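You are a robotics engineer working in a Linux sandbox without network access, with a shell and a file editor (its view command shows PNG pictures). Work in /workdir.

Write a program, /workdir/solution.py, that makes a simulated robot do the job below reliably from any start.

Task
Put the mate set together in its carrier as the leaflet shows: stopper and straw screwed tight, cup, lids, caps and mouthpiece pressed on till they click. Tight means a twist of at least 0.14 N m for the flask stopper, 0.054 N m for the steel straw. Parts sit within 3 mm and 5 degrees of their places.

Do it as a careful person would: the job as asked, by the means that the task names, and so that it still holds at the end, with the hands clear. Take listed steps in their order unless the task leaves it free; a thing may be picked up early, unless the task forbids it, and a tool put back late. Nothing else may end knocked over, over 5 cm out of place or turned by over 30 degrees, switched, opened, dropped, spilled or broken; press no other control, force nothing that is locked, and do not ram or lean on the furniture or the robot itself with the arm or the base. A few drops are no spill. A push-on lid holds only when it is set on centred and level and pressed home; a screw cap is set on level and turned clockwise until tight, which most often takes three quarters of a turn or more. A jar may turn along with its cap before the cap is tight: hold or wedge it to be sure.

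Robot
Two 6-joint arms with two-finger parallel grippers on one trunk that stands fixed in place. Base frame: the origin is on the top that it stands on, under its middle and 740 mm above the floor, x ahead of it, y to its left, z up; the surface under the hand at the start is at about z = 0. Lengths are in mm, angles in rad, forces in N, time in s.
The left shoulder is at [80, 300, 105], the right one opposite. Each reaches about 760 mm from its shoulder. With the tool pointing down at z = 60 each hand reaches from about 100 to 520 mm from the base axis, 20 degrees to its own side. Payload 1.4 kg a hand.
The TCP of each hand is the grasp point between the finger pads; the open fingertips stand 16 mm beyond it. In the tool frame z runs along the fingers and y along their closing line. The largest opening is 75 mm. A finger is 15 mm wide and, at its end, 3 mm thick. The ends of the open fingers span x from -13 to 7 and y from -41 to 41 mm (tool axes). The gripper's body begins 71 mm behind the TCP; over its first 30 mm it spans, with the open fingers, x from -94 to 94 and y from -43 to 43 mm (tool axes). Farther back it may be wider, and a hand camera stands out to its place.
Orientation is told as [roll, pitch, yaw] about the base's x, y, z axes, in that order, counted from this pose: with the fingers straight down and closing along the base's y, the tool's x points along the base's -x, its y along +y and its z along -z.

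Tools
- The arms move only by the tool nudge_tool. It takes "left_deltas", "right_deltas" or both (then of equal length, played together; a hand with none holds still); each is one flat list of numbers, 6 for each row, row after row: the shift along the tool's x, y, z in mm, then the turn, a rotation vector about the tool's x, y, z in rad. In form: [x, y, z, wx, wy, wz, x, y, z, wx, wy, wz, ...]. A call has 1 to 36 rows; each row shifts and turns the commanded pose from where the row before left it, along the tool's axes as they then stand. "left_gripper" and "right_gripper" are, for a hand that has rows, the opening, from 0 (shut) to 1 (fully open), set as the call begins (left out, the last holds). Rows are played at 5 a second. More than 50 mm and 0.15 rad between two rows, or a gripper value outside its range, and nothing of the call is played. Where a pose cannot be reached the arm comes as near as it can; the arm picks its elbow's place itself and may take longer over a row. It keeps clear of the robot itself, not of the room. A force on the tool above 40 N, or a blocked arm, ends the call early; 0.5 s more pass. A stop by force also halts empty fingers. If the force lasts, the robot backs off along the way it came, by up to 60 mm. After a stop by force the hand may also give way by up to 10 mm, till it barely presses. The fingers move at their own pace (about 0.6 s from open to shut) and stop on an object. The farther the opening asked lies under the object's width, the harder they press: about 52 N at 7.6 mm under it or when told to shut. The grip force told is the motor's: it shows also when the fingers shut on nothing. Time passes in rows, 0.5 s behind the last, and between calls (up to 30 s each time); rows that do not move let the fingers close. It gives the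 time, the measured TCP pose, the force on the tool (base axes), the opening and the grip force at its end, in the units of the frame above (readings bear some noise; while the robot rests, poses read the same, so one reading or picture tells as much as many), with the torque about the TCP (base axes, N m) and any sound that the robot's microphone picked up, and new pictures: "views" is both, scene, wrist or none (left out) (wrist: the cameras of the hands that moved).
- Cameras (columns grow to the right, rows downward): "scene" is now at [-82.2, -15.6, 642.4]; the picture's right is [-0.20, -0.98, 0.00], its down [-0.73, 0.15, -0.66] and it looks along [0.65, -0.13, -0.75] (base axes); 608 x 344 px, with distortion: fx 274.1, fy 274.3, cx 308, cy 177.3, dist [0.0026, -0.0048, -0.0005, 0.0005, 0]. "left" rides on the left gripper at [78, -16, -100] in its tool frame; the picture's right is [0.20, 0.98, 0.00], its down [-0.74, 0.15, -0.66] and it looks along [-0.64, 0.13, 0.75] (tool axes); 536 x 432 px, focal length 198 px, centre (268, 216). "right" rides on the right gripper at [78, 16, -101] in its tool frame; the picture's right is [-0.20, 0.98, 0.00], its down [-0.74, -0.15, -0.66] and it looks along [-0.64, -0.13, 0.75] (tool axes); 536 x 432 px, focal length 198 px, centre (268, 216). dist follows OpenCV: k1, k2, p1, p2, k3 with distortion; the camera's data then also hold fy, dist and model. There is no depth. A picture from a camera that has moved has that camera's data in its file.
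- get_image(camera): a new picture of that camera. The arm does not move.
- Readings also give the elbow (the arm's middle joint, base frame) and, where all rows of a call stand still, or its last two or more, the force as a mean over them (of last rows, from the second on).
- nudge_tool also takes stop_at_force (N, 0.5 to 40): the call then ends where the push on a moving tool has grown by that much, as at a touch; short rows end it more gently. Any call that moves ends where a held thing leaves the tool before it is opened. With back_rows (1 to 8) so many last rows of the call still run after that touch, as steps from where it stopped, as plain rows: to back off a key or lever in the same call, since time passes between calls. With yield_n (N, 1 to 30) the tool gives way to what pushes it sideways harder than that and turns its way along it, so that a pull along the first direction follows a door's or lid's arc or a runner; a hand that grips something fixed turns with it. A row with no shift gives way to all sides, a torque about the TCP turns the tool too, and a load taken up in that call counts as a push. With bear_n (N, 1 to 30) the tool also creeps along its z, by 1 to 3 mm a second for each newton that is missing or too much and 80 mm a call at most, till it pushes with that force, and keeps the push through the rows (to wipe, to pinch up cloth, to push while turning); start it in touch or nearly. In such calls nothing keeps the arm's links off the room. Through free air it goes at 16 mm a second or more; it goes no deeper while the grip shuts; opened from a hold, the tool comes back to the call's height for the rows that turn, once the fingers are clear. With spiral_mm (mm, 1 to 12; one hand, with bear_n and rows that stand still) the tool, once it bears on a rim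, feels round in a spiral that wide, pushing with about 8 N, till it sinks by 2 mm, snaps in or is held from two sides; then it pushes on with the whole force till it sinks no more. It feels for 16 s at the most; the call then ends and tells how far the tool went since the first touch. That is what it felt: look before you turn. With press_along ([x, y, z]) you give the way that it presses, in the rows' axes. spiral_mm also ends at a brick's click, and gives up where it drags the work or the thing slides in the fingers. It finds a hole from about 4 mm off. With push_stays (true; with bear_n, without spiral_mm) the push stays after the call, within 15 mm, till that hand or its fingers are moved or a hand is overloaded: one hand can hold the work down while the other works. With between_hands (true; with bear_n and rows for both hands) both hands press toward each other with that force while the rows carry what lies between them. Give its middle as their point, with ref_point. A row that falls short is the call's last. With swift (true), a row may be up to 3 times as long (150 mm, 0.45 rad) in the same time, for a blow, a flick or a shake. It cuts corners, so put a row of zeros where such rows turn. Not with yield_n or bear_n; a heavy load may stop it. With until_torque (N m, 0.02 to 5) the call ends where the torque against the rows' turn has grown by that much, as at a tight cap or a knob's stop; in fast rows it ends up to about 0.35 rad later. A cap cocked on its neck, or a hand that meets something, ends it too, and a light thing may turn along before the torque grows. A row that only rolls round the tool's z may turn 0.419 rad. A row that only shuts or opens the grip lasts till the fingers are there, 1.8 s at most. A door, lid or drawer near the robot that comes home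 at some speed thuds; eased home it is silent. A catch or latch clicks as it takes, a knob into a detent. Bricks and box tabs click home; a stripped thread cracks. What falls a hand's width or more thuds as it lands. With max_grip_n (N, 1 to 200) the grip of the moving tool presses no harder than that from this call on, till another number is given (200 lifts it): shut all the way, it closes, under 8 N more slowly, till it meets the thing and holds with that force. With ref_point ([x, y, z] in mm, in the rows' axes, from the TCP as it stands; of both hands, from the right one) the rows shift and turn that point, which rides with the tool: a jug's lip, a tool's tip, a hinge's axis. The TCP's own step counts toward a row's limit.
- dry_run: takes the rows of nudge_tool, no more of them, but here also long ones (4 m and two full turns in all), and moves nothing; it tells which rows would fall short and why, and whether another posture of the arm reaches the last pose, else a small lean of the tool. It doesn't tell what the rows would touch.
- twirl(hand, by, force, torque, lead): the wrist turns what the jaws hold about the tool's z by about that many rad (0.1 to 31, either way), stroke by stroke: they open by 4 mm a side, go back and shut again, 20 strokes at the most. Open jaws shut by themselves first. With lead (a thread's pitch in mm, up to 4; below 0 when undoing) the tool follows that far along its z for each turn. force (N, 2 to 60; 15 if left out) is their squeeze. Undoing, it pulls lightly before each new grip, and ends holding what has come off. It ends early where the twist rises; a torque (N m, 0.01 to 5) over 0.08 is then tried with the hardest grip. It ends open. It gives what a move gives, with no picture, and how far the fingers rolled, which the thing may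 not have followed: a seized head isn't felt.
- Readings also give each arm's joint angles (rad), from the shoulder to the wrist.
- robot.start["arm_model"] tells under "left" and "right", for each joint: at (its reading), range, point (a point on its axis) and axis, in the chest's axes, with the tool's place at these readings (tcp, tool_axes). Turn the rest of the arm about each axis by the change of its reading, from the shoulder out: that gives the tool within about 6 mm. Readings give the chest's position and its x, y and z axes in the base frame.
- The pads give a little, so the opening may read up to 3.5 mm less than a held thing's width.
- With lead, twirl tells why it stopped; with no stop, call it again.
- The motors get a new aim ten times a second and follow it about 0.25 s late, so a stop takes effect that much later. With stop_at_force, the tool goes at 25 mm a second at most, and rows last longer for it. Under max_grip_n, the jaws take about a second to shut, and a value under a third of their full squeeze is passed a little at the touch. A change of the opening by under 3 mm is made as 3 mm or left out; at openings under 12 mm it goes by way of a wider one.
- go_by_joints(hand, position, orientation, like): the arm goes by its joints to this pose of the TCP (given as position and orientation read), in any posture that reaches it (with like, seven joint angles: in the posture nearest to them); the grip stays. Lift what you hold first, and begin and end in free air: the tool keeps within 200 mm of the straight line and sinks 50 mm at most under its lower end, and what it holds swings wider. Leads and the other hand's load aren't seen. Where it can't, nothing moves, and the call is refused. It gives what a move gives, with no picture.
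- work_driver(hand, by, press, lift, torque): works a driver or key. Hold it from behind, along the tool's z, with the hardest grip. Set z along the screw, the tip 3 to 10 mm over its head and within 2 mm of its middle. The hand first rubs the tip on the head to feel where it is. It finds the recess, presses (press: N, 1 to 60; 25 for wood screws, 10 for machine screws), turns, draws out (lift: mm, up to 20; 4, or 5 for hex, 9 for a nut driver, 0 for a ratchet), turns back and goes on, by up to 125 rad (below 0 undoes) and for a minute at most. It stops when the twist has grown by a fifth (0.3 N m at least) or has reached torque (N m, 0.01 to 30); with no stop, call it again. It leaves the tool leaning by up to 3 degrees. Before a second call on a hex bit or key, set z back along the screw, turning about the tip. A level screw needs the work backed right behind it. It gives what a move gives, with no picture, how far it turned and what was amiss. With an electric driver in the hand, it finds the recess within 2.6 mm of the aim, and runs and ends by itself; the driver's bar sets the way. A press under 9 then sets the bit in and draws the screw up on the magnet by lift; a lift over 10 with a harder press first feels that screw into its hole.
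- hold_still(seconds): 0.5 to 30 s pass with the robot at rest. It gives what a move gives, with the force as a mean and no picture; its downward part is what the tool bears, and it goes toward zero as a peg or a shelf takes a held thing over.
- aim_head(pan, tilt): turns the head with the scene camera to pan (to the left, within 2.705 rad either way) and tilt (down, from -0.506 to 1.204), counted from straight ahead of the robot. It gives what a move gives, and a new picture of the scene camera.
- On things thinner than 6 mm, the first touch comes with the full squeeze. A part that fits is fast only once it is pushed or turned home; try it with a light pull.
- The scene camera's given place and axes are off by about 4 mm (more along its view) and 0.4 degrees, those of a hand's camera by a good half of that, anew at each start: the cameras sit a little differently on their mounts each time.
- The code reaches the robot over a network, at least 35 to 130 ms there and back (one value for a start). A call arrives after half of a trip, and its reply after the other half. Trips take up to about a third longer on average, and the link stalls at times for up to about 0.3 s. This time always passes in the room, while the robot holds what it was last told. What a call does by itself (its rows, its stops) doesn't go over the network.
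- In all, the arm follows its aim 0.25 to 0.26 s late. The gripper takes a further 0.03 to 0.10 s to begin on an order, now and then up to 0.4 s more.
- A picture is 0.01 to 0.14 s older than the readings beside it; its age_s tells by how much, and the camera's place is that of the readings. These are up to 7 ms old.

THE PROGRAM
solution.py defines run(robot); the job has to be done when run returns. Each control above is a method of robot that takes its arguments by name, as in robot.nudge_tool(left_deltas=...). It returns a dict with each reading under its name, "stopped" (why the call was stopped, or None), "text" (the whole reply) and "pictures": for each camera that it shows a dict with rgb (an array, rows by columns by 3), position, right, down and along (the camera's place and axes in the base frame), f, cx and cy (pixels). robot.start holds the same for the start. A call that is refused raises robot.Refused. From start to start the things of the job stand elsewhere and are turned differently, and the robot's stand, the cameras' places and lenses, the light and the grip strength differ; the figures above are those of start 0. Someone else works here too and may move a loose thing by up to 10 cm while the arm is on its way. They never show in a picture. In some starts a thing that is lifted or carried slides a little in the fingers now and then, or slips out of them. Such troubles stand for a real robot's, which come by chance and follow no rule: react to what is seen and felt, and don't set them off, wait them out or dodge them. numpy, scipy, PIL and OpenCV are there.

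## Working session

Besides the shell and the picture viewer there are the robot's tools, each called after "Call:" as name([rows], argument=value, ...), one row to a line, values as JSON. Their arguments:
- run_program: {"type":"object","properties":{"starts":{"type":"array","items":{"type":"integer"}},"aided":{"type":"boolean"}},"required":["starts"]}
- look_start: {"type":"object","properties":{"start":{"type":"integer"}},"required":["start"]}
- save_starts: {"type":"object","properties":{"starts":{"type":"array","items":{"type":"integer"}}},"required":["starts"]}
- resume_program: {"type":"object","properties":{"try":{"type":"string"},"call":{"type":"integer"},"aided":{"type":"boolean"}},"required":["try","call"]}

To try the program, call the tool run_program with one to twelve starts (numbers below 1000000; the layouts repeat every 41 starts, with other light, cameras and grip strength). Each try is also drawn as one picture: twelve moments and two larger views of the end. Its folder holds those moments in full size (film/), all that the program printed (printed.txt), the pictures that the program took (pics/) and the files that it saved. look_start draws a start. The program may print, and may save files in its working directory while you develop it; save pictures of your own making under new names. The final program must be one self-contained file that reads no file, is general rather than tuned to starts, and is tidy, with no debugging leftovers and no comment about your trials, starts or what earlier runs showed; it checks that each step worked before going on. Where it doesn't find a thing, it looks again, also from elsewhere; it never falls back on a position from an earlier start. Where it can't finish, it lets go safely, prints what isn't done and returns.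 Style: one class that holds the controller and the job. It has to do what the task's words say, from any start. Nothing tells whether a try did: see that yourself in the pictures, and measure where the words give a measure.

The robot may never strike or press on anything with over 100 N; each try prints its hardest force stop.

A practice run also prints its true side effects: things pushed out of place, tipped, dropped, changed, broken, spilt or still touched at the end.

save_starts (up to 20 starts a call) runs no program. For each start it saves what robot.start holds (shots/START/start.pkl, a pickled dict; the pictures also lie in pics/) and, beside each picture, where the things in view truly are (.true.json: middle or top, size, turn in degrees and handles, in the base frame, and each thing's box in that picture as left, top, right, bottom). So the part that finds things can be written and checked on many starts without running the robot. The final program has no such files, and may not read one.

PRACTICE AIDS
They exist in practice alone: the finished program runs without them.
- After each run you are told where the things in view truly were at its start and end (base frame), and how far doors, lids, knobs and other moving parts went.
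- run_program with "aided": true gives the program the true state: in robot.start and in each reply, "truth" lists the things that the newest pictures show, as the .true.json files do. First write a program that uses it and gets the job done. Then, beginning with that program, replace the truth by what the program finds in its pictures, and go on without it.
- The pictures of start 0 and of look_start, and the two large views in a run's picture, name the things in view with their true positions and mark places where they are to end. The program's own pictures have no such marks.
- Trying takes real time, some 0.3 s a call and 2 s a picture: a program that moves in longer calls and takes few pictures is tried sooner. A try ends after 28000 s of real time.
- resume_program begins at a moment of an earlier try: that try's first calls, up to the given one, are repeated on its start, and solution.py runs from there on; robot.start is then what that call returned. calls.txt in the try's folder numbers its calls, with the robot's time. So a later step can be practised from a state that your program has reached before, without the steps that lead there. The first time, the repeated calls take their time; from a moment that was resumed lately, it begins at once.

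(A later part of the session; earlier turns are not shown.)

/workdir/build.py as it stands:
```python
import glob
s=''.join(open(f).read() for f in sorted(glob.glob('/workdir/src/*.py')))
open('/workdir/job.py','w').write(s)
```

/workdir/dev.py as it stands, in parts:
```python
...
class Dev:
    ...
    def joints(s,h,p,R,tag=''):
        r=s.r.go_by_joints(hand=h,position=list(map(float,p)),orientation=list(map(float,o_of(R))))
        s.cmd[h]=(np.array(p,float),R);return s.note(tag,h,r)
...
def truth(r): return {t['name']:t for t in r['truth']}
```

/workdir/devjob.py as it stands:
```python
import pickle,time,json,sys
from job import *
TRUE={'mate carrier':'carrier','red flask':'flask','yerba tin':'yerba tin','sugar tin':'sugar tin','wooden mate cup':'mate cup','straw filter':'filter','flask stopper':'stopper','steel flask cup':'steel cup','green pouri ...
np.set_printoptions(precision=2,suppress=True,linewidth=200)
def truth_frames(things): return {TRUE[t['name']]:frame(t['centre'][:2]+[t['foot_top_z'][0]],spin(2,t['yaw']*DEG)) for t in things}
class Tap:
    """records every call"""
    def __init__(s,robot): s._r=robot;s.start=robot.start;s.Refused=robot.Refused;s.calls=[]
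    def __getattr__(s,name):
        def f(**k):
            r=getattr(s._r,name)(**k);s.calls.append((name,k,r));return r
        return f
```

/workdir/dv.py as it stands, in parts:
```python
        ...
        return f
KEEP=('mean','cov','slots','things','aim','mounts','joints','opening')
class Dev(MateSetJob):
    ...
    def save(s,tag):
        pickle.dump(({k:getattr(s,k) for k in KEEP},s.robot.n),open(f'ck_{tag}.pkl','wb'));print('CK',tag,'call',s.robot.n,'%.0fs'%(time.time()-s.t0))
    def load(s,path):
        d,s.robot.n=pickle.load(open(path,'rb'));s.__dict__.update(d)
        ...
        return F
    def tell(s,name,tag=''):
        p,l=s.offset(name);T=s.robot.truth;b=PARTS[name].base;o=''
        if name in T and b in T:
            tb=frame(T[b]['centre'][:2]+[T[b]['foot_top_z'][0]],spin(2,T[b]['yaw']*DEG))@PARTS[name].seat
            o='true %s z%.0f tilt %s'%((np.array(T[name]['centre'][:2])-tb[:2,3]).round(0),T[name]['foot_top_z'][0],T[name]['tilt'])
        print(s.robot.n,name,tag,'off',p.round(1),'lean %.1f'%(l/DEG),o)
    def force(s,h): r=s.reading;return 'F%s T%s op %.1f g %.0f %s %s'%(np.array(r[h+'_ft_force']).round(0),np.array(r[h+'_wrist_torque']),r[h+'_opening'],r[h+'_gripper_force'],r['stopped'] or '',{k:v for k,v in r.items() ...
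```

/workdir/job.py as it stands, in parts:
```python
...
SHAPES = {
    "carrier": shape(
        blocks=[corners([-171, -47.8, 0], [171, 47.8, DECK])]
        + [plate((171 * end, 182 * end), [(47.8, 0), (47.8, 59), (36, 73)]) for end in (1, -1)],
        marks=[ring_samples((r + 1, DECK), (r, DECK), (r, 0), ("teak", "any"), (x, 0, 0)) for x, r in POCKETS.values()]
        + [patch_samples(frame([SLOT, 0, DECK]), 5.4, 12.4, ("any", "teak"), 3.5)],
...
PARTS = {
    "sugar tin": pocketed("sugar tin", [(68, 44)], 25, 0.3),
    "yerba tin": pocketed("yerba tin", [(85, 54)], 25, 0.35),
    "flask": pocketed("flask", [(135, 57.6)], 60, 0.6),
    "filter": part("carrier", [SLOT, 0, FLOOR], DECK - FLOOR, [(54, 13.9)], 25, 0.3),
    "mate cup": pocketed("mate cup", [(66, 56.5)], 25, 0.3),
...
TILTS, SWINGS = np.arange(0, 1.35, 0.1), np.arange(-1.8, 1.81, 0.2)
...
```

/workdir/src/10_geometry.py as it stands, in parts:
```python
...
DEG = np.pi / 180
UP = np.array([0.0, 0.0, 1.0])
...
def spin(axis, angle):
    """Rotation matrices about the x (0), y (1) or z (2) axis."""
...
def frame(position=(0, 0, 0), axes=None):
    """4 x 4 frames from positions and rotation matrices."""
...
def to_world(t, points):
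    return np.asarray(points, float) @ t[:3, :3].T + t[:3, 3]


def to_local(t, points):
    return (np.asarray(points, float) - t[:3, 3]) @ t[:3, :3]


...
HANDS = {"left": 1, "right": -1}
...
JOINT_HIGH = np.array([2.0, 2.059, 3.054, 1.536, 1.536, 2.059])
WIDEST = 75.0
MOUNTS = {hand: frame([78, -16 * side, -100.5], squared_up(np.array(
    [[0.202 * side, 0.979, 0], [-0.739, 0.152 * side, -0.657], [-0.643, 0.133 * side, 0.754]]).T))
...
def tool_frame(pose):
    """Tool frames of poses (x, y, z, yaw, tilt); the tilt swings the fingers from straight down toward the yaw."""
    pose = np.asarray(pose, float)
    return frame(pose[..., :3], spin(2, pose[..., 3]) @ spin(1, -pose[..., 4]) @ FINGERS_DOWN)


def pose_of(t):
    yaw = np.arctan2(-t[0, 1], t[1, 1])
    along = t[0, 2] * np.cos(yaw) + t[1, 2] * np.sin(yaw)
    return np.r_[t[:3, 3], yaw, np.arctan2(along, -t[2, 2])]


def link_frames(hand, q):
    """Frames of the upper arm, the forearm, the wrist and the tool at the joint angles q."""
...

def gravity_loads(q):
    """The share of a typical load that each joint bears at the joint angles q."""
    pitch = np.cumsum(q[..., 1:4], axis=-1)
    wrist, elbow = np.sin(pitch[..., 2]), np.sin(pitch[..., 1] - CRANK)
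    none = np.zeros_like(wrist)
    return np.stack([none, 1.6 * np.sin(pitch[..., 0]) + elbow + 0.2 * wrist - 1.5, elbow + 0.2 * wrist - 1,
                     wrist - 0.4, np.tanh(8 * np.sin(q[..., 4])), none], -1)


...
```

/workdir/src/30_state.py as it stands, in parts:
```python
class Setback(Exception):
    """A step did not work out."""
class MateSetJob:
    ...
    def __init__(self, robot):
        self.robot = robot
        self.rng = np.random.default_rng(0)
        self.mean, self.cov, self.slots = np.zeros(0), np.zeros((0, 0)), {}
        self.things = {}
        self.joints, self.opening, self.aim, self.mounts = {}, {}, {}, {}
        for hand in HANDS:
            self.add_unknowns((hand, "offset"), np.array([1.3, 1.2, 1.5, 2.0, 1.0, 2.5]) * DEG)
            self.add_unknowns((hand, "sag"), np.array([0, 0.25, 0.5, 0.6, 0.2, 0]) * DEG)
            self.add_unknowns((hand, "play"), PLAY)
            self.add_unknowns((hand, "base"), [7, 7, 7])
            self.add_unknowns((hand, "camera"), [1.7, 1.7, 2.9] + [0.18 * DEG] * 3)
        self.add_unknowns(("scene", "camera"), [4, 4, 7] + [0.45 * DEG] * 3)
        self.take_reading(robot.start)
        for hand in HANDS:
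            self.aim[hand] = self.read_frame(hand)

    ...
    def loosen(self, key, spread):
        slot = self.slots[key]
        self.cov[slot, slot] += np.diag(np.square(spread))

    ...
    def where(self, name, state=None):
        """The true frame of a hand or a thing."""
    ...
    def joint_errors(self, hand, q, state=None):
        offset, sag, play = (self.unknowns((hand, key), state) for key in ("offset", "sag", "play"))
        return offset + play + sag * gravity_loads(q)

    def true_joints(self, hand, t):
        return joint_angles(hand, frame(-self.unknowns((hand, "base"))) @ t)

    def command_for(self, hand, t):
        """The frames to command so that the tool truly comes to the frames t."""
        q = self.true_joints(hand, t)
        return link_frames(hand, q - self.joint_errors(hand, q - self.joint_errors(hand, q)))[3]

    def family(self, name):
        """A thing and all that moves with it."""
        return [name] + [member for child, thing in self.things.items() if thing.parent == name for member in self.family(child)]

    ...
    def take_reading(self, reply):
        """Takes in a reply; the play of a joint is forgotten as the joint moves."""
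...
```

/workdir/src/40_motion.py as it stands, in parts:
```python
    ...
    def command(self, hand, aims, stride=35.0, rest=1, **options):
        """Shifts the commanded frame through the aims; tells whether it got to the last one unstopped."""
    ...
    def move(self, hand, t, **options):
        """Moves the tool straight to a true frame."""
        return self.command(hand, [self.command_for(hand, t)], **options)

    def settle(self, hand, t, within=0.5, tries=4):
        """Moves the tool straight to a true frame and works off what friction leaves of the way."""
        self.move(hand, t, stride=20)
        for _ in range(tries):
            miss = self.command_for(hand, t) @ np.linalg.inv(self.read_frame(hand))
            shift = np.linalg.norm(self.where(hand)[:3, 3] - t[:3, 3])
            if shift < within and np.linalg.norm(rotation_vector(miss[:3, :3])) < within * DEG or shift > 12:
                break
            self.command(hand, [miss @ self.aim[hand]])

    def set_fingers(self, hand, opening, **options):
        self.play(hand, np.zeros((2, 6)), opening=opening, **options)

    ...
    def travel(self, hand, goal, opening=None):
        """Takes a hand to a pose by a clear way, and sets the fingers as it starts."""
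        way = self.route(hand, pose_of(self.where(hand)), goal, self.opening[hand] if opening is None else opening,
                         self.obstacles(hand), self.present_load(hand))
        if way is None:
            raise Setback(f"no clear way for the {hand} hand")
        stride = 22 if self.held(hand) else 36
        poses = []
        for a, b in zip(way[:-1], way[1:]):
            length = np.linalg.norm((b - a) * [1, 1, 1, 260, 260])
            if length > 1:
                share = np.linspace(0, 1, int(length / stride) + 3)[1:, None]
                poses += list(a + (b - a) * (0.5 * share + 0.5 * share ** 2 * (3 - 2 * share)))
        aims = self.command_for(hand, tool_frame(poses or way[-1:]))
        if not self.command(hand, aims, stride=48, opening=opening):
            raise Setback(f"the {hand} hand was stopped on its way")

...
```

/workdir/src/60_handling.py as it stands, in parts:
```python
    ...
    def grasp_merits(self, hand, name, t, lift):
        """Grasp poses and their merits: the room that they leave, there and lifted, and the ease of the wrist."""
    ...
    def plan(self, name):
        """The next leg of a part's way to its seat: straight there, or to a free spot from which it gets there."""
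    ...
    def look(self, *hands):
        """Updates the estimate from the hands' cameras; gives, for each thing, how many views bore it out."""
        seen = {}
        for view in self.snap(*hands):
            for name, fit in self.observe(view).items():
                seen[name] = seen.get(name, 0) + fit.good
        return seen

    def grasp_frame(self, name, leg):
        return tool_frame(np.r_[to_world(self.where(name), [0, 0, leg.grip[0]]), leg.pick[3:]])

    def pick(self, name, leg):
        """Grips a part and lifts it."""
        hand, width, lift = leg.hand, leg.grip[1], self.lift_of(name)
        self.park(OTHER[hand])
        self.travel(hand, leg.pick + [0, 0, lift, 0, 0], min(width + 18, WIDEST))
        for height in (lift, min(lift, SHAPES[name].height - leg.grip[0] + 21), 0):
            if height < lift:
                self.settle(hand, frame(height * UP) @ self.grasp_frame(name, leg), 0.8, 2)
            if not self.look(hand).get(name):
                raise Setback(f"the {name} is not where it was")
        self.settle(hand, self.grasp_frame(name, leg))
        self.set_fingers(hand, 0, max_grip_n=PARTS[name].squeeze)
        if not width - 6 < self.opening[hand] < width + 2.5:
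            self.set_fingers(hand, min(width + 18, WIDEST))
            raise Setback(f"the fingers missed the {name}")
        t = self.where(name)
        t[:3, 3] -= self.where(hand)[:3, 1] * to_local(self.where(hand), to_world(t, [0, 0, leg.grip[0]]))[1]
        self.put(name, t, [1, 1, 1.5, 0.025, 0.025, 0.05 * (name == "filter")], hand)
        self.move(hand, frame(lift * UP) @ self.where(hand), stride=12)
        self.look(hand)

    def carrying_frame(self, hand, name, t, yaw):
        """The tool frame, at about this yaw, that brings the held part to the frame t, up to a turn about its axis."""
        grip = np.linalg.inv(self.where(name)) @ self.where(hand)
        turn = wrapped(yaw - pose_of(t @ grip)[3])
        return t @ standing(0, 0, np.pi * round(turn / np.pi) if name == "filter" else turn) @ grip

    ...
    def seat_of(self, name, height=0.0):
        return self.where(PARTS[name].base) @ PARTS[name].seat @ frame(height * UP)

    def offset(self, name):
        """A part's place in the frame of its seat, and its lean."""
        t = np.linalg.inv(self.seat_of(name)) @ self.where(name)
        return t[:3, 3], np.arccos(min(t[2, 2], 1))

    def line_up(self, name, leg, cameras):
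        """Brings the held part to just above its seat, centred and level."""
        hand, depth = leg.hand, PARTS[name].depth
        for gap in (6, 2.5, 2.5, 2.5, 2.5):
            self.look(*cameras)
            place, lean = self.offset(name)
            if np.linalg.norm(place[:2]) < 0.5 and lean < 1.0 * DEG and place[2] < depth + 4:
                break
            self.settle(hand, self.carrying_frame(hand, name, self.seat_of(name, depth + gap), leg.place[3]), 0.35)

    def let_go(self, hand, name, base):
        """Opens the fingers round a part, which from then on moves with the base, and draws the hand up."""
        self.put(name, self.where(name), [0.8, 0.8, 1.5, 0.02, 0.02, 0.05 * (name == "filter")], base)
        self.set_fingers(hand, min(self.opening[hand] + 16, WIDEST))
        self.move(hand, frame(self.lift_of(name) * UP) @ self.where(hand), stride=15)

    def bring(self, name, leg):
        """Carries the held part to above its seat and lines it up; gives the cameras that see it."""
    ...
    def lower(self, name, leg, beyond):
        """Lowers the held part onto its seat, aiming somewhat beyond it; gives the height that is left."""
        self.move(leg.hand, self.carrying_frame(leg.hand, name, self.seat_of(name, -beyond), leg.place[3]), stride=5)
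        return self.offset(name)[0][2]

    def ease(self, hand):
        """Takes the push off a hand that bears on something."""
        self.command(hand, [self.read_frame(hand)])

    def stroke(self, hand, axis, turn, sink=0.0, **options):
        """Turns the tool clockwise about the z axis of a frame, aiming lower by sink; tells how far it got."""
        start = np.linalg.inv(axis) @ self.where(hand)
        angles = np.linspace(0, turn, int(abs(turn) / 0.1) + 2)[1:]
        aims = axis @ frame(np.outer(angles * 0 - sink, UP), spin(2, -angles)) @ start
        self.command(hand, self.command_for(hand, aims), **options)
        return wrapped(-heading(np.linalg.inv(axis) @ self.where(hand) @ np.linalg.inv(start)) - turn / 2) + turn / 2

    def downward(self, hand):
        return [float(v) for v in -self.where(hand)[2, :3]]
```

View /workdir/v/a.png

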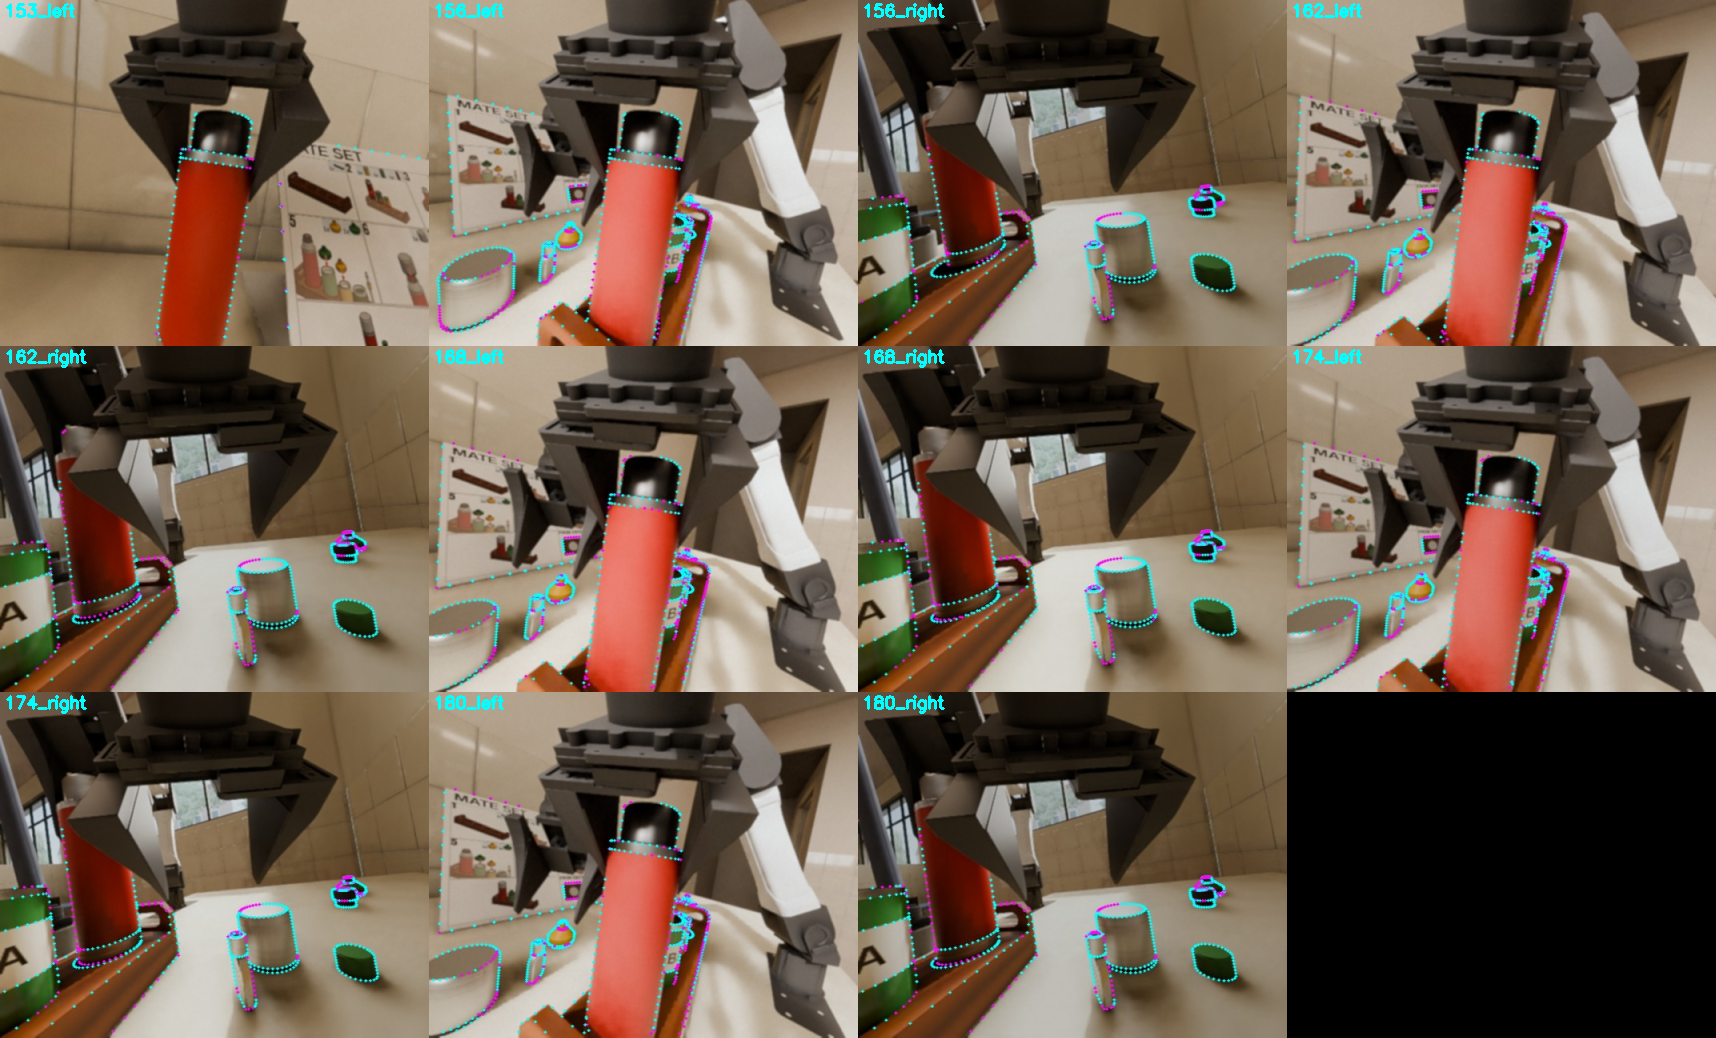

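```bash
cd /workdir; python -c "
import pickle,numpy as np
np.set_printoptions(precision=1,suppress=True,linewidth=200)
L=pickle.load(open('runs/014_start0/log.pkl','rb'))
p=None
for k,(tag,qc,q,F) in enumerate(L[:51]):
    if k<17 or k>=34: print(tag,'cmd-q mrad',(qc-q)*1e3,'dcmd',None if p is None else (qc-p[0])*1e3,'dq',None if p is None else (q-p[1])*1e3,F[:3])
    p=(qc,q)
"; cat t7.py | head -40
```

```text
free cmd-q mrad [-0.6 -9.4  9.4 -6.9  0.  -1.6] dcmd None dq None [ 1.7 -0.7  1. ]
free cmd-q mrad [-0.  11.  -0.1 -3.9 -0.1 -3. ] dcmd [   0.    30.4  123.5 -153.9    0.     0. ] dq [  -0.6   10.   133.  -156.9    0.1    1.4] [ 0.3  0.8 -0.2]
free cmd-q mrad [ 0.3  6.3 -2.3  1.   2.  -2.7] dcmd [  0.   11.1  27.1 -38.2   0.    0. ] dq [ -0.4  15.8  29.3 -43.1  -2.   -0.4] [1.6 0.4 1.3]
free cmd-q mrad [-1.8  6.2 -1.4  0.1 -0.  -2.8] dcmd [  0.    6.1  13.  -19.1   0.    0. ] dq [  2.1   6.2  12.1 -18.2   2.    0.1] [ 0.9  0.1 -0.4]
free cmd-q mrad [ 0.1  2.6 -8.4  5.8  0.  -2.9] dcmd [-0.  -3.7 -7.7 11.4 -0.  -0. ] dq [-1.9 -0.1 -0.7  5.7 -0.   0.1] [-1.7  0.3 -1.3]
free cmd-q mrad [-0.3 -4.9 -8.6  8.6  0.  -3.3] dcmd [  0.   -8.1 -18.6  26.7   0.    0. ] dq [  0.4  -0.6 -18.4  24.   -0.    0.4] [-0.6 -0.4 -1.4]
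free cmd-q mrad [-0.3 -1.4 -6.1  5.4  0.  -1.3] dcmd [ 1.8  4.7 -6.   1.4 -0.   1.8] dq [ 1.7  1.1 -8.6  4.5  0.  -0.3] [-1.1 -0.7 -0.7]
free cmd-q mrad [-0.5 -4.2 -1.6  5.8  0.  -3.5] dcmd [-1.8 -4.7  6.  -1.4  0.  -1.8] dq [-1.6 -1.8  1.5 -1.8  0.   0.4] [ 0.9 -0.3 -1.2]
free cmd-q mrad [-1.3 -8.   3.3  4.7  0.  -4.3] dcmd [-1.8 -4.7  6.  -1.4 -0.  -1.8] dq [-1.  -0.8  1.1 -0.3  0.  -1. ] [ 1.9  0.  -0.2]
free cmd-q mrad [-0.3 -2.6 -3.7  6.3  0.  -3.3] dcmd [ 1.8  4.7 -6.   1.4  0.   1.8] dq [ 0.9 -0.8  1.  -0.2  0.   0.9] [-0.8  0.4  0.1]
press cmd-q mrad [ 0.7  5.3  3.3 -3.6 -0.  -3.3] dcmd [   0.    39.6   74.6 -114.2    0.     0. ] dq [  -1.    31.6   67.7 -104.3    0.    -0. ] [0.6 0.7 0.5]
press cmd-q mrad [  1.3  17.6  22.7 -33.3  -0.1  -3.7] dcmd [  0.   15.9  22.  -37.9   0.    0. ] dq [-0.7  3.6  2.5 -8.1  0.   0.3] [2.3 1.7 8.4]
press cmd-q mrad [ -0.7  33.6  42.4 -69.   -0.1  -3.7] dcmd [  0.   17.3  20.5 -37.8   0.    0. ] dq [ 2.1  1.3  0.8 -2.1  0.   0.1] [ 2.3  1.1 13.6]
press cmd-q mrad [  0.1  55.   54.1 -97.2  -0.1  -3.9] dcmd [ -0.   18.6  19.  -37.6  -0.   -0. ] dq [-0.8 -2.9  7.3 -9.4  0.   0.2] [ 2.6  1.2 19.9]
press cmd-q mrad [  -1.7   81.2   61.1 -123.2   -0.2   -4.7] dcmd [  0.   19.9  17.6 -37.5   0.    0. ] dq [  1.8  -6.2  10.6 -11.4   0.1   0.8] [ 0.2  0.2 25.2]
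press cmd-q mrad [ -1.1  62.   46.9 -89.9  -0.2  -4.1] dcmd [ -0.  -19.9 -17.6  37.5  -0.   -0. ] dq [-0.6 -0.7 -3.4  4.1 -0.  -0.6] [ 0.1  1.1 18.9]
press cmd-q mrad [ -1.7  35.9  20.4 -37.3  -0.2  -4.7] dcmd [  0.  -27.4 -29.1  56.5   0.    0. ] dq [ 0.6 -1.3 -2.6  3.9  0.   0.6] [-0.2 -1.6 10.5]
free cmd-q mrad [ -4.1  -3.5 -16.4  19.9  -5.6  -3.6] dcmd [-108.6  -52.9 -358.1  566.  -372.2 -792.8] dq [-102.5   13.2 -304.1  454.8 -364.1 -788.3] [-2.7  0.3 -1. ]
free cmd-q mrad [-3.5 -9.7  1.9  7.5 -5.4 -3. ] dcmd [   0.    39.   129.4 -168.3    0.     0. ] dq [  -0.6   45.1  111.  -156.    -0.2   -0.6] [0.1 0.5 1.6]
free cmd-q mrad [-0.5 -6.7 -1.4  3.7 -4.4  1.1] dcmd [ -0.   14.3  29.3 -43.6  -0.    0. ] dq [ -3.   11.3  32.5 -39.7  -1.   -4.1] [0.3 0.8 0.5]
free cmd-q mrad [-1.3 -9.8 -2.8  8.5 -4.7  0.3] dcmd [ -0.    7.9  14.2 -22.    0.   -0. ] dq [  0.8  11.1  15.6 -26.9   0.3   0.8] [-0.1  0.4  0.2]
free cmd-q mrad [ -1.7 -14.1 -10.8  19.4  -6.2  -1.3] dcmd [ 0.  -4.8 -8.5 13.2  0.   0. ] dq [ 0.4 -0.6 -0.4  2.4  1.5  1.6] [ 1.7  1.3 -0.4]
free cmd-q mrad [ -0.5 -17.8 -16.6  21.   -5.8   0.8] dcmd [  0.  -10.5 -20.2  30.7   0.    0. ] dq [ -1.2  -6.7 -14.4  29.1  -0.4  -2.1] [-0.6  0.  -2. ]
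free cmd-q mrad [ -0.1 -12.6 -17.   21.3  -5.    1.1] dcmd [ 2.8  4.5 -4.  -1.5  0.9  2.8] dq [ 2.4 -0.7 -3.6 -1.9  0.1  2.6] [-0.6 -0.2 -0.3]
free cmd-q mrad [ -1.8 -16.4 -12.3  21.1  -5.5  -0.6] dcmd [-2.8 -4.5  4.   1.5 -0.9 -2.8] dq [-1.1 -0.7 -0.7  1.8 -0.4 -1.1] [0.1 0.9 0.1]
free cmd-q mrad [ -4.6 -16.9  -9.9  22.5  -7.2  -2.5] dcmd [-2.8 -4.5  4.   1.6 -0.9 -2.8] dq [ 0.  -4.   1.6  0.2  0.8 -0.9] [ 1.1  1.1 -0.1]
free cmd-q mrad [ -2.9 -13.8 -12.5  19.8  -5.2  -0.3] dcmd [ 2.8  4.5 -4.  -1.6  0.9  2.8] dq [ 1.1  1.3 -1.4  1.1 -1.   0.6] [-0.4  0.6 -0.5]
press cmd-q mrad [ -0.1  21.4  14.8 -33.1   1.4  -2.9] dcmd [  -0.    51.7   82.  -133.7    0.     0. ] dq [ -2.9  16.6  54.7 -80.8  -6.7   2.7] [-1.1 -0.6 13.1]
press cmd-q mrad [  2.7  42.3  34.1 -69.9   8.1  -8.7] dcmd [  0.   21.3  24.7 -45.9   0.    0. ] dq [-2.8  0.4  5.3 -9.2 -6.7  5.8] [-3.8 -2.7 21.7]
press cmd-q mrad [   5.2   61.    46.2 -101.6   10.5  -13.1] dcmd [ -0.   23.4  23.3 -46.6  -0.   -0. ] dq [ -2.5   4.6  11.2 -14.9  -2.4   4.4] [-6.9 -4.  28. ]
press cmd-q mrad [0. 0. 0. 0. 0. 0.] dcmd [-14.8 -75.7 -50.2 110.1 -23.7  19. ] dq [ -9.5 -14.7  -4.1   8.5 -13.2   5.9] [-1.2 -1.3  7.2]
press cmd-q mrad [0. 0. 0. 0. 0. 0.] dcmd [-4.7 -3.5  5.3 -6.7 -5.5  8.9] dq [-4.7 -3.5  5.3 -6.7 -5.5  8.9] [-1.  -1.6  6.7]
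press cmd-q mrad [0. 0. 0. 0. 0. 0.] dcmd [-0.5 -0.1  0.1 -0.3  0.2  2.3] dq [-0.5 -0.1  0.1 -0.3  0.2  2.3] [-2.1 -1.4  4.9]
press cmd-q mrad [  7.2  51.8  32.  -72.6  11.  -28.3] dcmd [ 20.   67.3  33.4 -79.7  29.  -30.2] dq [12.7 15.5  1.4 -7.1 18.  -1.9] [-9.  -5.6 23.4]
from devjob import *
def jac(h,q):
    t=link_frames(h,q+np.r_[np.zeros((1,6)),1e-6*np.eye(6)])[3]
    return np.c_[(t[1:,:3,3]-t[0,:3,3])/1000,rotation_vector(t[1:,:3,:3]@t[0,:3,:3].T)].T/1e-6
for s in (0,41):
    L=pickle.load(open(f'runs/014_start{s}/log.pkl','rb'));D=[];Tq=[];free=[]
    for k,(tag,qc,q,w) in enumerate(L):
        tau=-jac('left',q).T@w;D.append(qc-q);Tq.append(tau);free.append(tag=='free')
        if s==0 and (17<=k<51): print(tag,((qc-q)*1000).round(0),tau.round(2),w[:3].round(0),link_frames('left',q)[3][:3,3].round(1))
    D,Tq,free=map(np.array,(D,Tq,free))
    print(s,'free mean',D[free].mean(0)*1000,'sd',D[free].std(0)*1000,'tau sd',Tq[free].std(0))
    print('K',[(np.linalg.lstsq(np.c_[D[:,j],np.ones(len(D))],Tq[:,j],rcond=None)[0][0]).round(1) for j in range(6)],[np.corrcoef(D[:,j],Tq[:,j])[0,1].round(2) for j in range(6)])
```

```bash
cd /workdir
python - <<'E'
import re
p='src/10_geometry.py';s=open(p).read()
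s=s.replace('''WIDEST = 75.0
''','''STIFFNESS = np.array([80, 80, 80, 10, 10, 10]) * 1000.0
BACKLASH = np.array([0.008, 0.02, 0.02, 0.018, 0.012, 0.01])
WIDEST = 75.0
''')
s=s.replace('''def gravity_loads(q):''','''def deflections(hand, q):
    """How far the command must lie from the joint angles q for each newton that the TCP pushes down."""
    heights = link_frames(hand, q[..., None, :] + 1e-4 * np.eye(7, 6))[3][..., 2, 3]
    return (heights[..., 6:] - heights[..., :6]) / 1e-4 / STIFFNESS


def gravity_loads(q):''')
open(p,'w').write(s)
p='src/30_state.py';s=open(p).read()
s=s.replace('''self.joints, self.opening, self.aim, self.mounts = {}, {}, {}, {}''','''self.joints, self.opening, self.aim, self.mounts = {}, {}, {}, {}
        self.lag = {hand: np.zeros(6) for hand in HANDS}''')
a=s.index('    def command_for');b=s.index('    def family')
s=s[:a]+'''    def read_joints(self, hand, t):
        """The joint angles that read when the tool is truly at the frames t."""
        q = self.true_joints(hand, t)
        return q - self.joint_errors(hand, q - self.joint_errors(hand, q))

    def command_for(self, hand, t, push=0.0):
        """The frames to command so that the tool truly comes to the frames t, and pushes down there."""
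        q = self.read_joints(hand, t)
        return link_frames(hand, q + self.lag[hand] + push * deflections(hand, q))[3]

'''+s[b:]
open(p,'w').write(s)
p='src/40_motion.py';s=open(p).read()
a=s.index('    def settle');b=s.index('    def set_fingers')
s=s[:a]+'''    def settle(self, hand, t, point=(0, 0, 0), within=0.6, tries=4):
        """Comes down to a true frame, each time from the same side, till the joints' lag is known at a point of the tool."""
        goal = self.read_joints(hand, t)
        back = self.read_joints(hand, frame(11 * UP) @ t) - goal
        back = np.copysign(np.maximum(np.abs(back), BACKLASH), back + 1e-4)
        for attempt in range(tries):
            self.command(hand, link_frames(hand, goal + self.lag[hand] + np.outer([1, 0.8, 0.45, 0.2, 0.06, 0], back))[3], rest=2)
            miss = (to_world(self.where(hand), point) - to_world(t, point)) * [1, 1, 0.5]
            if np.linalg.norm(miss) < within or attempt == tries - 1:
                return np.linalg.norm(miss)
            self.lag[hand] += np.clip(goal - self.joints[hand], -0.03, 0.03) * (0.7 if attempt else 1)

'''+s[b:]
s=s.replace('''        aims = self.command_for(hand, tool_frame(poses or way[-1:]))
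''','''        self.lag[hand] = np.zeros(6)
        aims = self.command_for(hand, tool_frame(poses or way[-1:]))
''')
open(p,'w').write(s)
p='src/60_handling.py';s=open(p).read()
a=s.index("        for height in (lift, min(lift");b=s.index("        self.set_fingers(hand, 0, max_grip_n")
s=s[:a]+'''        for height in (lift, SHAPES[name].height - leg.grip[0] + 21):
            if not self.look(hand).get(name):
                raise Setback(f"the {name} is not where it was")
            self.settle(hand, frame(min(lift, SHAPES[name].height - leg.grip[0] + 21) * UP) @ self.grasp_frame(name, leg), within=1.0, tries=2)
        self.move(hand, self.grasp_frame(name, leg), stride=8)
        if not self.look(hand).get(name):
            raise Setback(f"the {name} is not where it was")
'''+s[b:]
a=s.index("    def line_up");b=s.index("    def let_go")
s=s[:a]+'''    def line_up(self, name, leg, cameras):
        """Brings the held part to just above its seat, centred and level."""
        hand, depth = leg.hand, PARTS[name].depth
        for gap in (8, 4, 4, 4, 4, None):
            self.loosen(name, [0.3, 0.3, 0.3, 0.006, 0.006, 0])
            self.look(*cameras)
            place, lean = self.offset(name)
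            if gap is None or np.linalg.norm(place[:2]) < 0.6 and lean < 1.2 * DEG and place[2] < depth + 6:
                break
            foot = to_local(self.where(hand), self.where(name)[:3, 3])
            self.settle(hand, self.carrying_frame(hand, name, self.seat_of(name, depth + gap), leg.place[3]), foot, 0.45 + 0.15 * (gap - 4))

'''+s[b:]
open(p,'w').write(s)
p='dv.py';s=open(p).read()
s=s.replace("KEEP=('mean',","KEEP=('lag','mean',")
s=s.replace("    def tell(s","""    def settle(s,h,t,point=(0,0,0),within=0.6,tries=4):
        n=s.robot.n;m=super().settle(h,t,point,within,tries)
        if not s.quiet: print('  settle',s.robot.n-n,'calls miss %.2f'%m,'lag',(s.lag[h]*1e3).round(0))
        return m
    def tell(s""")
open(p,'w').write(s)
E
python build.py; cat > solution.py <<'E'
import sys
sys.path.insert(0,'/workdir')
from dv import *
def run(robot):
    J=Dev(robot);J.load('/workdir/runs/013_start0/ck_yerba_tin.pkl');J.take_reading(robot.start)
    for name in ['flask']:
        leg=J.plan(name);h=leg.hand;J.pick(name,leg)
        print(name,h,leg.pick.round(1),leg.place.round(1),J.force(h))
        cams=J.bring(name,leg);J.tell(name,str(cams));J.save('flaskup');pickle.dump(leg,open('leg.pkl','wb'))
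        for z in (24,22,20,18,15):
            J.lower(name,leg,-z);J.tell(name,J.force(h))
        if J.offset(name)[0][2]<19:
            J.lower(name,leg,5);J.tell(name,J.force(h));J.ease(h);J.let_go(h,name,PARTS[name].base);J.look(*cams);J.tell(name,'end');J.save(name)
E
grep -n "^ *13[0-6]\b" runs/013_start0/calls.txt | cut -c1-150; head -3 runs/013_start0/calls.txt | cut -c1-200
```

```text
130:130 227.0 s nudge_tool
131:131 228.0 s nudge_tool
132:132 229.3 s nudge_tool
133:133 230.7 s nudge_tool
134:134 231.4 s nudge_tool
135:135 237.3 s nudge_tool
136:136 242.1 s nudge_tool
1 3.2 s nudge_tool
2 6.0 s nudge_tool
3 10.4 s nudge_tool
```

Call:
resume_program(try="013_start0", call=134, aided=true)

```text
start 0: the program ran to its end; ended at 322 s after 42 calls; force stops 0; side effects: none; picture: runs/015_start0/film.png
truly, at the start (base frame, mm): mate carrier middle [239.0, -145.0, 37.0], turned -82.0 degrees; red flask middle [608.0, 150.0, 93.0], turned -174.0 degrees; yerba tin middle [319.0, 141.0, 50.0], turned -108.0 degrees; sugar tin middle [524.0, -549.0, 39.0], turned 8.0 degrees; wooden mate cup middle [383.0, -258.0, 44.0], turned -99.0 degrees; straw filter middle [364.0, -11.0, 26.0], turned 33.0 degrees; flask stopper middle [505.0, 247.0, 16.0], turned -27.0 degrees; steel flask cup middle [377.0, 55.0, 27.0], turned 104.0 degrees; green pouring lid middle [543.0, 339.0, 21.0], turned -67.0 degrees; green spout cap middle [451.0, 42.0, 9.0], turned -159.0 degrees; yellow pouring lid middle [421.0, -75.0, 21.0], turned 120.0 degrees; yellow spout cap middle [463.0, -324.0, 9.0], turned -69.0 degrees; steel straw middle [353.0, -457.0, 72.0], turned -112.0 degrees; blue mouthpiece middle [334.0, -503.0, 42.0], turned -112.0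 degrees; straw holder middle [353.0, -457.0, 20.0], turned -22.0 degrees; leaflet middle [652.0, -155.0, 133.0], turned -92.0 degrees
truly, at the end (base frame, mm): mate carrier middle [239.0, -145.0, 37.0], turned -82.0 degrees; red flask middle [223.0, -22.0, 107.0], turned 138.0 degrees; yerba tin middle [233.0, -98.0, 64.0], turned -143.0 degrees; sugar tin middle [242.0, -169.0, 53.0], turned 72.0 degrees; wooden mate cup middle [383.0, -258.0, 44.0], turned -99.0 degrees; straw filter middle [364.0, -11.0, 26.0], turned 33.0 degrees; flask stopper middle [505.0, 247.0, 16.0], turned -27.0 degrees; steel flask cup middle [377.0, 55.0, 27.0], turned 104.0 degrees; green pouring lid middle [543.0, 339.0, 21.0], turned -67.0 degrees; green spout cap middle [451.0, 42.0, 9.0], turned -159.0 degrees; yellow pouring lid middle [421.0, -75.0, 21.0], turned 120.0 degrees; yellow spout cap middle [463.0, -324.0, 9.0], turned -69.0 degrees; steel straw middle [353.0, -457.0, 72.0], turned -112.0 degrees; blue mouthpiece middle [334.0, -503.0, 42.0], turned -112.0 degrees; leaflet middle [652.0, -155.0, 133.0], turned -92.0 degrees; straw holder middle [353.0, -457.0, 20.0], turned -22.0 degrees
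  settle 2 calls miss 1.22 lag [ -1.  -7.   8. -12.  -6.  -7.]
  settle 2 calls miss 0.74 lag [-1. -2. -8. -0.  0. -0.]
flask left [607.8 155.1 135.   -0.3   0.8] [222.8 -18.5 149.1  -1.1   0.8] F[-2.  1. -4.] T[-0.03 -0.08  0.01] op 57.3 g 51  
  settle 4 calls miss 0.37 lag [ -0. -19.   1. -45.  -4.  -1.]
  settle 4 calls miss 1.45 lag [  1. -18.  -3. -41.   1.  -2.]
  settle 4 calls miss 0.53 lag [  3. -22.   3. -44.  -1.   2.]
166 flask ['left', 'right'] off [-0.3 -0.2 26.4] lean 0.1 true [ 1. -1.] z40 tilt 0
CK flaskup call 166 73s
167 flask F[ 2. -4. -0.] T[ 0.08  0.05 -0.03] op 57.3 g 52   off [-0.7 -0.5 25. ] lean 0.2 true [ 0. -1.] z39 tilt 0
168 flask F[ 0. -1. -1.] T[-0.01  0.03 -0.05] op 57.3 g 52   off [-0.7 -0.2 22.1] lean 0.2 true [ 0. -1.] z36 tilt 0
169 flask F[ 1. -2. -1.] T[ 0.01 -0.04  0.  ] op 57.3 g 52   off [-0.6  0.4 21.1] lean 0.2 true [ 0. -1.] z35 tilt 0
170 flask F[ 1. -1. -1.] T[-0.03 -0.01 -0.01] op 57.3 g 52   off [-0.5 -0.1 18.4] lean 0.2 true [ 0. -1.] z32 tilt 0
171 flask F[ 2. -2. -1.] T[ 0.02 -0.02 -0.01] op 57.3 g 52   off [-0.8 -0.1 15.1] lean 0.2 true [0. 0.] z29 tilt 0
172 flask F[ 0. -1.  2.] T[0.14 0.09 0.  ] op 57.3 g 51   off [3.1 1.3 0.6] lean 0.9 true [ 1. -2.] z14 tilt 0
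176 flask end off [ 1.9  0.4 -0.1] lean 0.5 true [ 1. -1.] z14 tilt 0
CK flask call 176 86s
```

```bash
cd /workdir
python - <<'E'
p='src/60_handling.py';s=open(p).read()
a=s.index("    def stroke");b=s.index("    def downward")
s=s[:a]+'''    def stroke(self, hand, axis, start, turn, push, **options):
        """Turns the tool clockwise from the frame start about the z axis of a frame, pushing down."""
        angles = np.linspace(0, turn, int(abs(turn) / 0.1) + 2)[1:]
        aims = axis @ frame(np.zeros((len(angles), 3)), spin(2, -angles)) @ np.linalg.inv(axis) @ start
        self.command(hand, self.command_for(hand, aims, push), **options)
        return aims[-1]

'''+s[b:]
open(p,'w').write(s)
p='dv.py';s=open(p).read()
s=s.replace("    def tell(s","""    def yaws(s,*names): return ' '.join('%s yaw %.0f z %.0f tilt %s xy %s'%(n,t['yaw'],t['foot_top_z'][0],t['tilt'],t['centre'][:2]) for n in names for t in [s.robot.truth[n]])
    def tell(s""")
open(p,'w').write(s)
E
python build.py; cat > solution.py <<'E'
import sys
sys.path.insert(0,'/workdir')
from dv import *
def run(robot):
    J=Dev(robot);J.load('/workdir/runs/015_start0/ck_flask.pkl');J.take_reading(robot.start)
    name='stopper'
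    leg=J.plan(name);h=leg.hand
    poses,m=J.grasp_merits(h,name,J.seat_of(name),-25);print((m>-50).astype(int))
    k=np.argmin(np.abs(TILTS-leg.pick[4]));ok=np.flatnonzero(m[k]>-50);leg.place=poses[k,ok[-1]]
    J.pick(name,leg)
    print(name,h,leg.pick.round(1),leg.place.round(1),J.force(h))
    cams=J.bring(name,leg);J.tell(name,str(cams));J.save('stopperup');pickle.dump(leg,open('leg.pkl','wb'))
    for z in (13,10,7,4,1):
        J.lower(name,leg,-z);J.tell(name,J.force(h))
    J.look(*cams);J.tell(name);J.save('stopperon')
    axis=J.seat_of(name);t=J.carrying_frame(h,name,J.seat_of(name,J.offset(name)[0][2]),leg.place[3])
    for s in range(4):
        for k in range(4):
            t=J.stroke(h,axis,t,0.4,4);print(J.robot.n,'%.2f z %.1f'%(pose_of(J.where(h))[3],J.where(h)[2,3]),J.force(h),J.yaws('stopper','flask'))
        t[2,3]=J.where(h)[2,3]
        J.move(h,t);J.set_fingers(h,47);t=J.stroke(h,axis,t,-1.6,0);J.set_fingers(h,0,max_grip_n=25);print('regrip',J.force(h),J.yaws('stopper','flask'))
E
```

```text
(no output)
```

Call:
resume_program(try="015_start0", call=176, aided=true)

```text
start 0: the program ran to its end; ended at 453 s after 61 calls; force stops 0; side effects: ms stopper is still touched; picture: runs/016_start0/film.png
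truly, at the start (base frame, mm): mate carrier middle [239.0, -145.0, 37.0], turned -82.0 degrees; red flask middle [608.0, 150.0, 93.0], turned -174.0 degrees; yerba tin middle [319.0, 141.0, 50.0], turned -108.0 degrees; sugar tin middle [524.0, -549.0, 39.0], turned 8.0 degrees; wooden mate cup middle [383.0, -258.0, 44.0], turned -99.0 degrees; straw filter middle [364.0, -11.0, 26.0], turned 33.0 degrees; flask stopper middle [505.0, 247.0, 16.0], turned -27.0 degrees; steel flask cup middle [377.0, 55.0, 27.0], turned 104.0 degrees; green pouring lid middle [543.0, 339.0, 21.0], turned -67.0 degrees; green spout cap middle [451.0, 42.0, 9.0], turned -159.0 degrees; yellow pouring lid middle [421.0, -75.0, 21.0], turned 120.0 degrees; yellow spout cap middle [463.0, -324.0, 9.0], turned -69.0 degrees; steel straw middle [353.0, -457.0, 72.0], turned -112.0 degrees; blue mouthpiece middle [334.0, -503.0, 42.0], turned -112.0 degrees; straw holder middle [353.0, -457.0, 20.0], turned -22.0 degrees; leaflet middle [652.0, -155.0, 133.0], turned -92.0 degrees
truly, at the end (base frame, mm): mate carrier middle [239.0, -145.0, 37.0], turned -82.0 degrees; red flask middle [223.0, -23.0, 107.0], turned 129.0 degrees; yerba tin middle [233.0, -98.0, 64.0], turned -143.0 degrees; sugar tin middle [242.0, -169.0, 53.0], turned 72.0 degrees; wooden mate cup middle [383.0, -258.0, 44.0], turned -99.0 degrees; straw filter middle [364.0, -11.0, 26.0], turned 33.0 degrees; flask stopper middle [223.0, -23.0, 207.0], turned -55.0 degrees; steel flask cup middle [377.0, 55.0, 27.0], turned 104.0 degrees; green pouring lid middle [543.0, 339.0, 21.0], turned -67.0 degrees; green spout cap middle [451.0, 42.0, 9.0], turned -159.0 degrees; yellow pouring lid middle [421.0, -75.0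, 21.0], turned 120.0 degrees; steel straw middle [353.0, -457.0, 72.0], turned -112.0 degrees; blue mouthpiece middle [334.0, -503.0, 42.0], turned -112.0 degrees; straw holder middle [353.0, -457.0, 20.0], turned -22.0 degrees
xy [222.0, -22.0]
regrip F[1. 0. 0.] T[-0.05  0.04 -0.02] op 37.1 g 23   stopper yaw -140 z 193 tilt 0 xy [223.0, -22.0] flask yaw 134 z 14 tilt 0 xy [223.0, -22.0]
214 -0.88 z 229.3 F[ 0. -1.  5.] T[0.   0.12 0.06] op 37.1 g 23   stopper yaw -162 z 193 tilt 1 xy [222.0, -23.0] flask yaw 134 z 14 tilt 1 xy [223.0, -22.0]
215 -1.28 z 229.3 F[-0. -2.  4.] T[0.04 0.12 0.08] op 37.1 g 24   stopper yaw 175 z 193 tilt 1 xy [221.0, -23.0] flask yaw 133 z 14 tilt 1 xy [222.0, -22.0]
216 -1.68 z 228.7 F[-1.  1.  2.] T[0.07 0.12 0.07] op 37.1 g 24   stopper yaw 152 z 193 tilt 1 xy [220.0, -22.0] flask yaw 131 z 14 tilt 1 xy [222.0, -22.0]
217 -2.09 z 228.7 F[-0.  1.  1.] T[-0.03  0.12  0.03] op 37.1 g 24   stopper yaw 129 z 193 tilt 1 xy [220.0, -23.0] flask yaw 131 z 14 tilt 1 xy [222.0, -23.0]
regrip F[ 0.  0. -0.] T[ 0.03 -0.04  0.01] op 37.1 g 23   stopper yaw 128 z 193 tilt 0 xy [223.0, -23.0] flask yaw 131 z 14 tilt 0 xy [223.0, -23.0]
222 -0.88 z 230.9 F[ 1. -4.  8.] T[0.07 0.14 0.08] op 37.1 g 23   stopper yaw 106 z 192 tilt 0 xy [222.0, -23.0] flask yaw 131 z 14 tilt 0 xy [223.0, -23.0]
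223 -1.28 z 230.7 F[ 1. -0.  5.] T[-0.01  0.11  0.05] op 37.1 g 23   stopper yaw 83 z 192 tilt 1 xy [222.0, -23.0] flask yaw 130 z 14 tilt 1 xy [223.0, -23.0]
224 -1.68 z 230.3 F[ 0. -2.  6.] T[0.04 0.1  0.07] op 37.1 g 24   stopper yaw 60 z 192 tilt 1 xy [221.0, -23.0] flask yaw 130 z 14 tilt 1 xy [222.0, -23.0]
225 -2.09 z 230.0 F[-1.  1.  1.] T[-0.03  0.11  0.06] op 37.1 g 23   stopper yaw 37 z 192 tilt 1 xy [221.0, -23.0] flask yaw 130 z 14 tilt 1 xy [222.0, -23.0]
regrip F[0. 2. 0.] T[ 0.01 -0.01 -0.01] op 36.8 g 23   stopper yaw 37 z 192 tilt 0 xy [223.0, -22.0] flask yaw 130 z 14 tilt 0 xy [223.0, -23.0]
230 -0.88 z 231.9 F[ 1. -1.  6.] T[-0.02  0.07  0.08] op 36.8 g 23   stopper yaw 14 z 192 tilt 0 xy [222.0, -23.0] flask yaw 129 z 14 tilt 0 xy [223.0, -23.0]
231 -1.28 z 231.9 F[ 1. -2.  6.] T[0.07 0.1  0.1 ] op 36.8 g 23   stopper yaw -8 z 191 tilt 0 xy [222.0, -23.0] flask yaw 129 z 14 tilt 0 xy [223.0, -23.0]
232 -1.68 z 231.3 F[-2.  1.  3.] T[0.   0.11 0.06] op 36.8 g 23   stopper yaw -31 z 191 tilt 1 xy [221.0, -23.0] flask yaw 129 z 14 tilt 1 xy [222.0, -23.0]
233 -2.08 z 231.3 F[-2.  2.  1.] T[0.   0.09 0.01] op 36.8 g 23   stopper yaw -54 z 191 tilt 1 xy [221.0, -23.0] flask yaw 129 z 14 tilt 1 xy [222.0, -23.0]
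regrip F[-0. -0. -0.] T[-0.04 -0.04 -0.01] op 36.5 g 22   stopper yaw -55 z 191 tilt 0 xy [223.0, -23.0] flask yaw 129 z 14 tilt 0 xy [223.0, -23.0]
```

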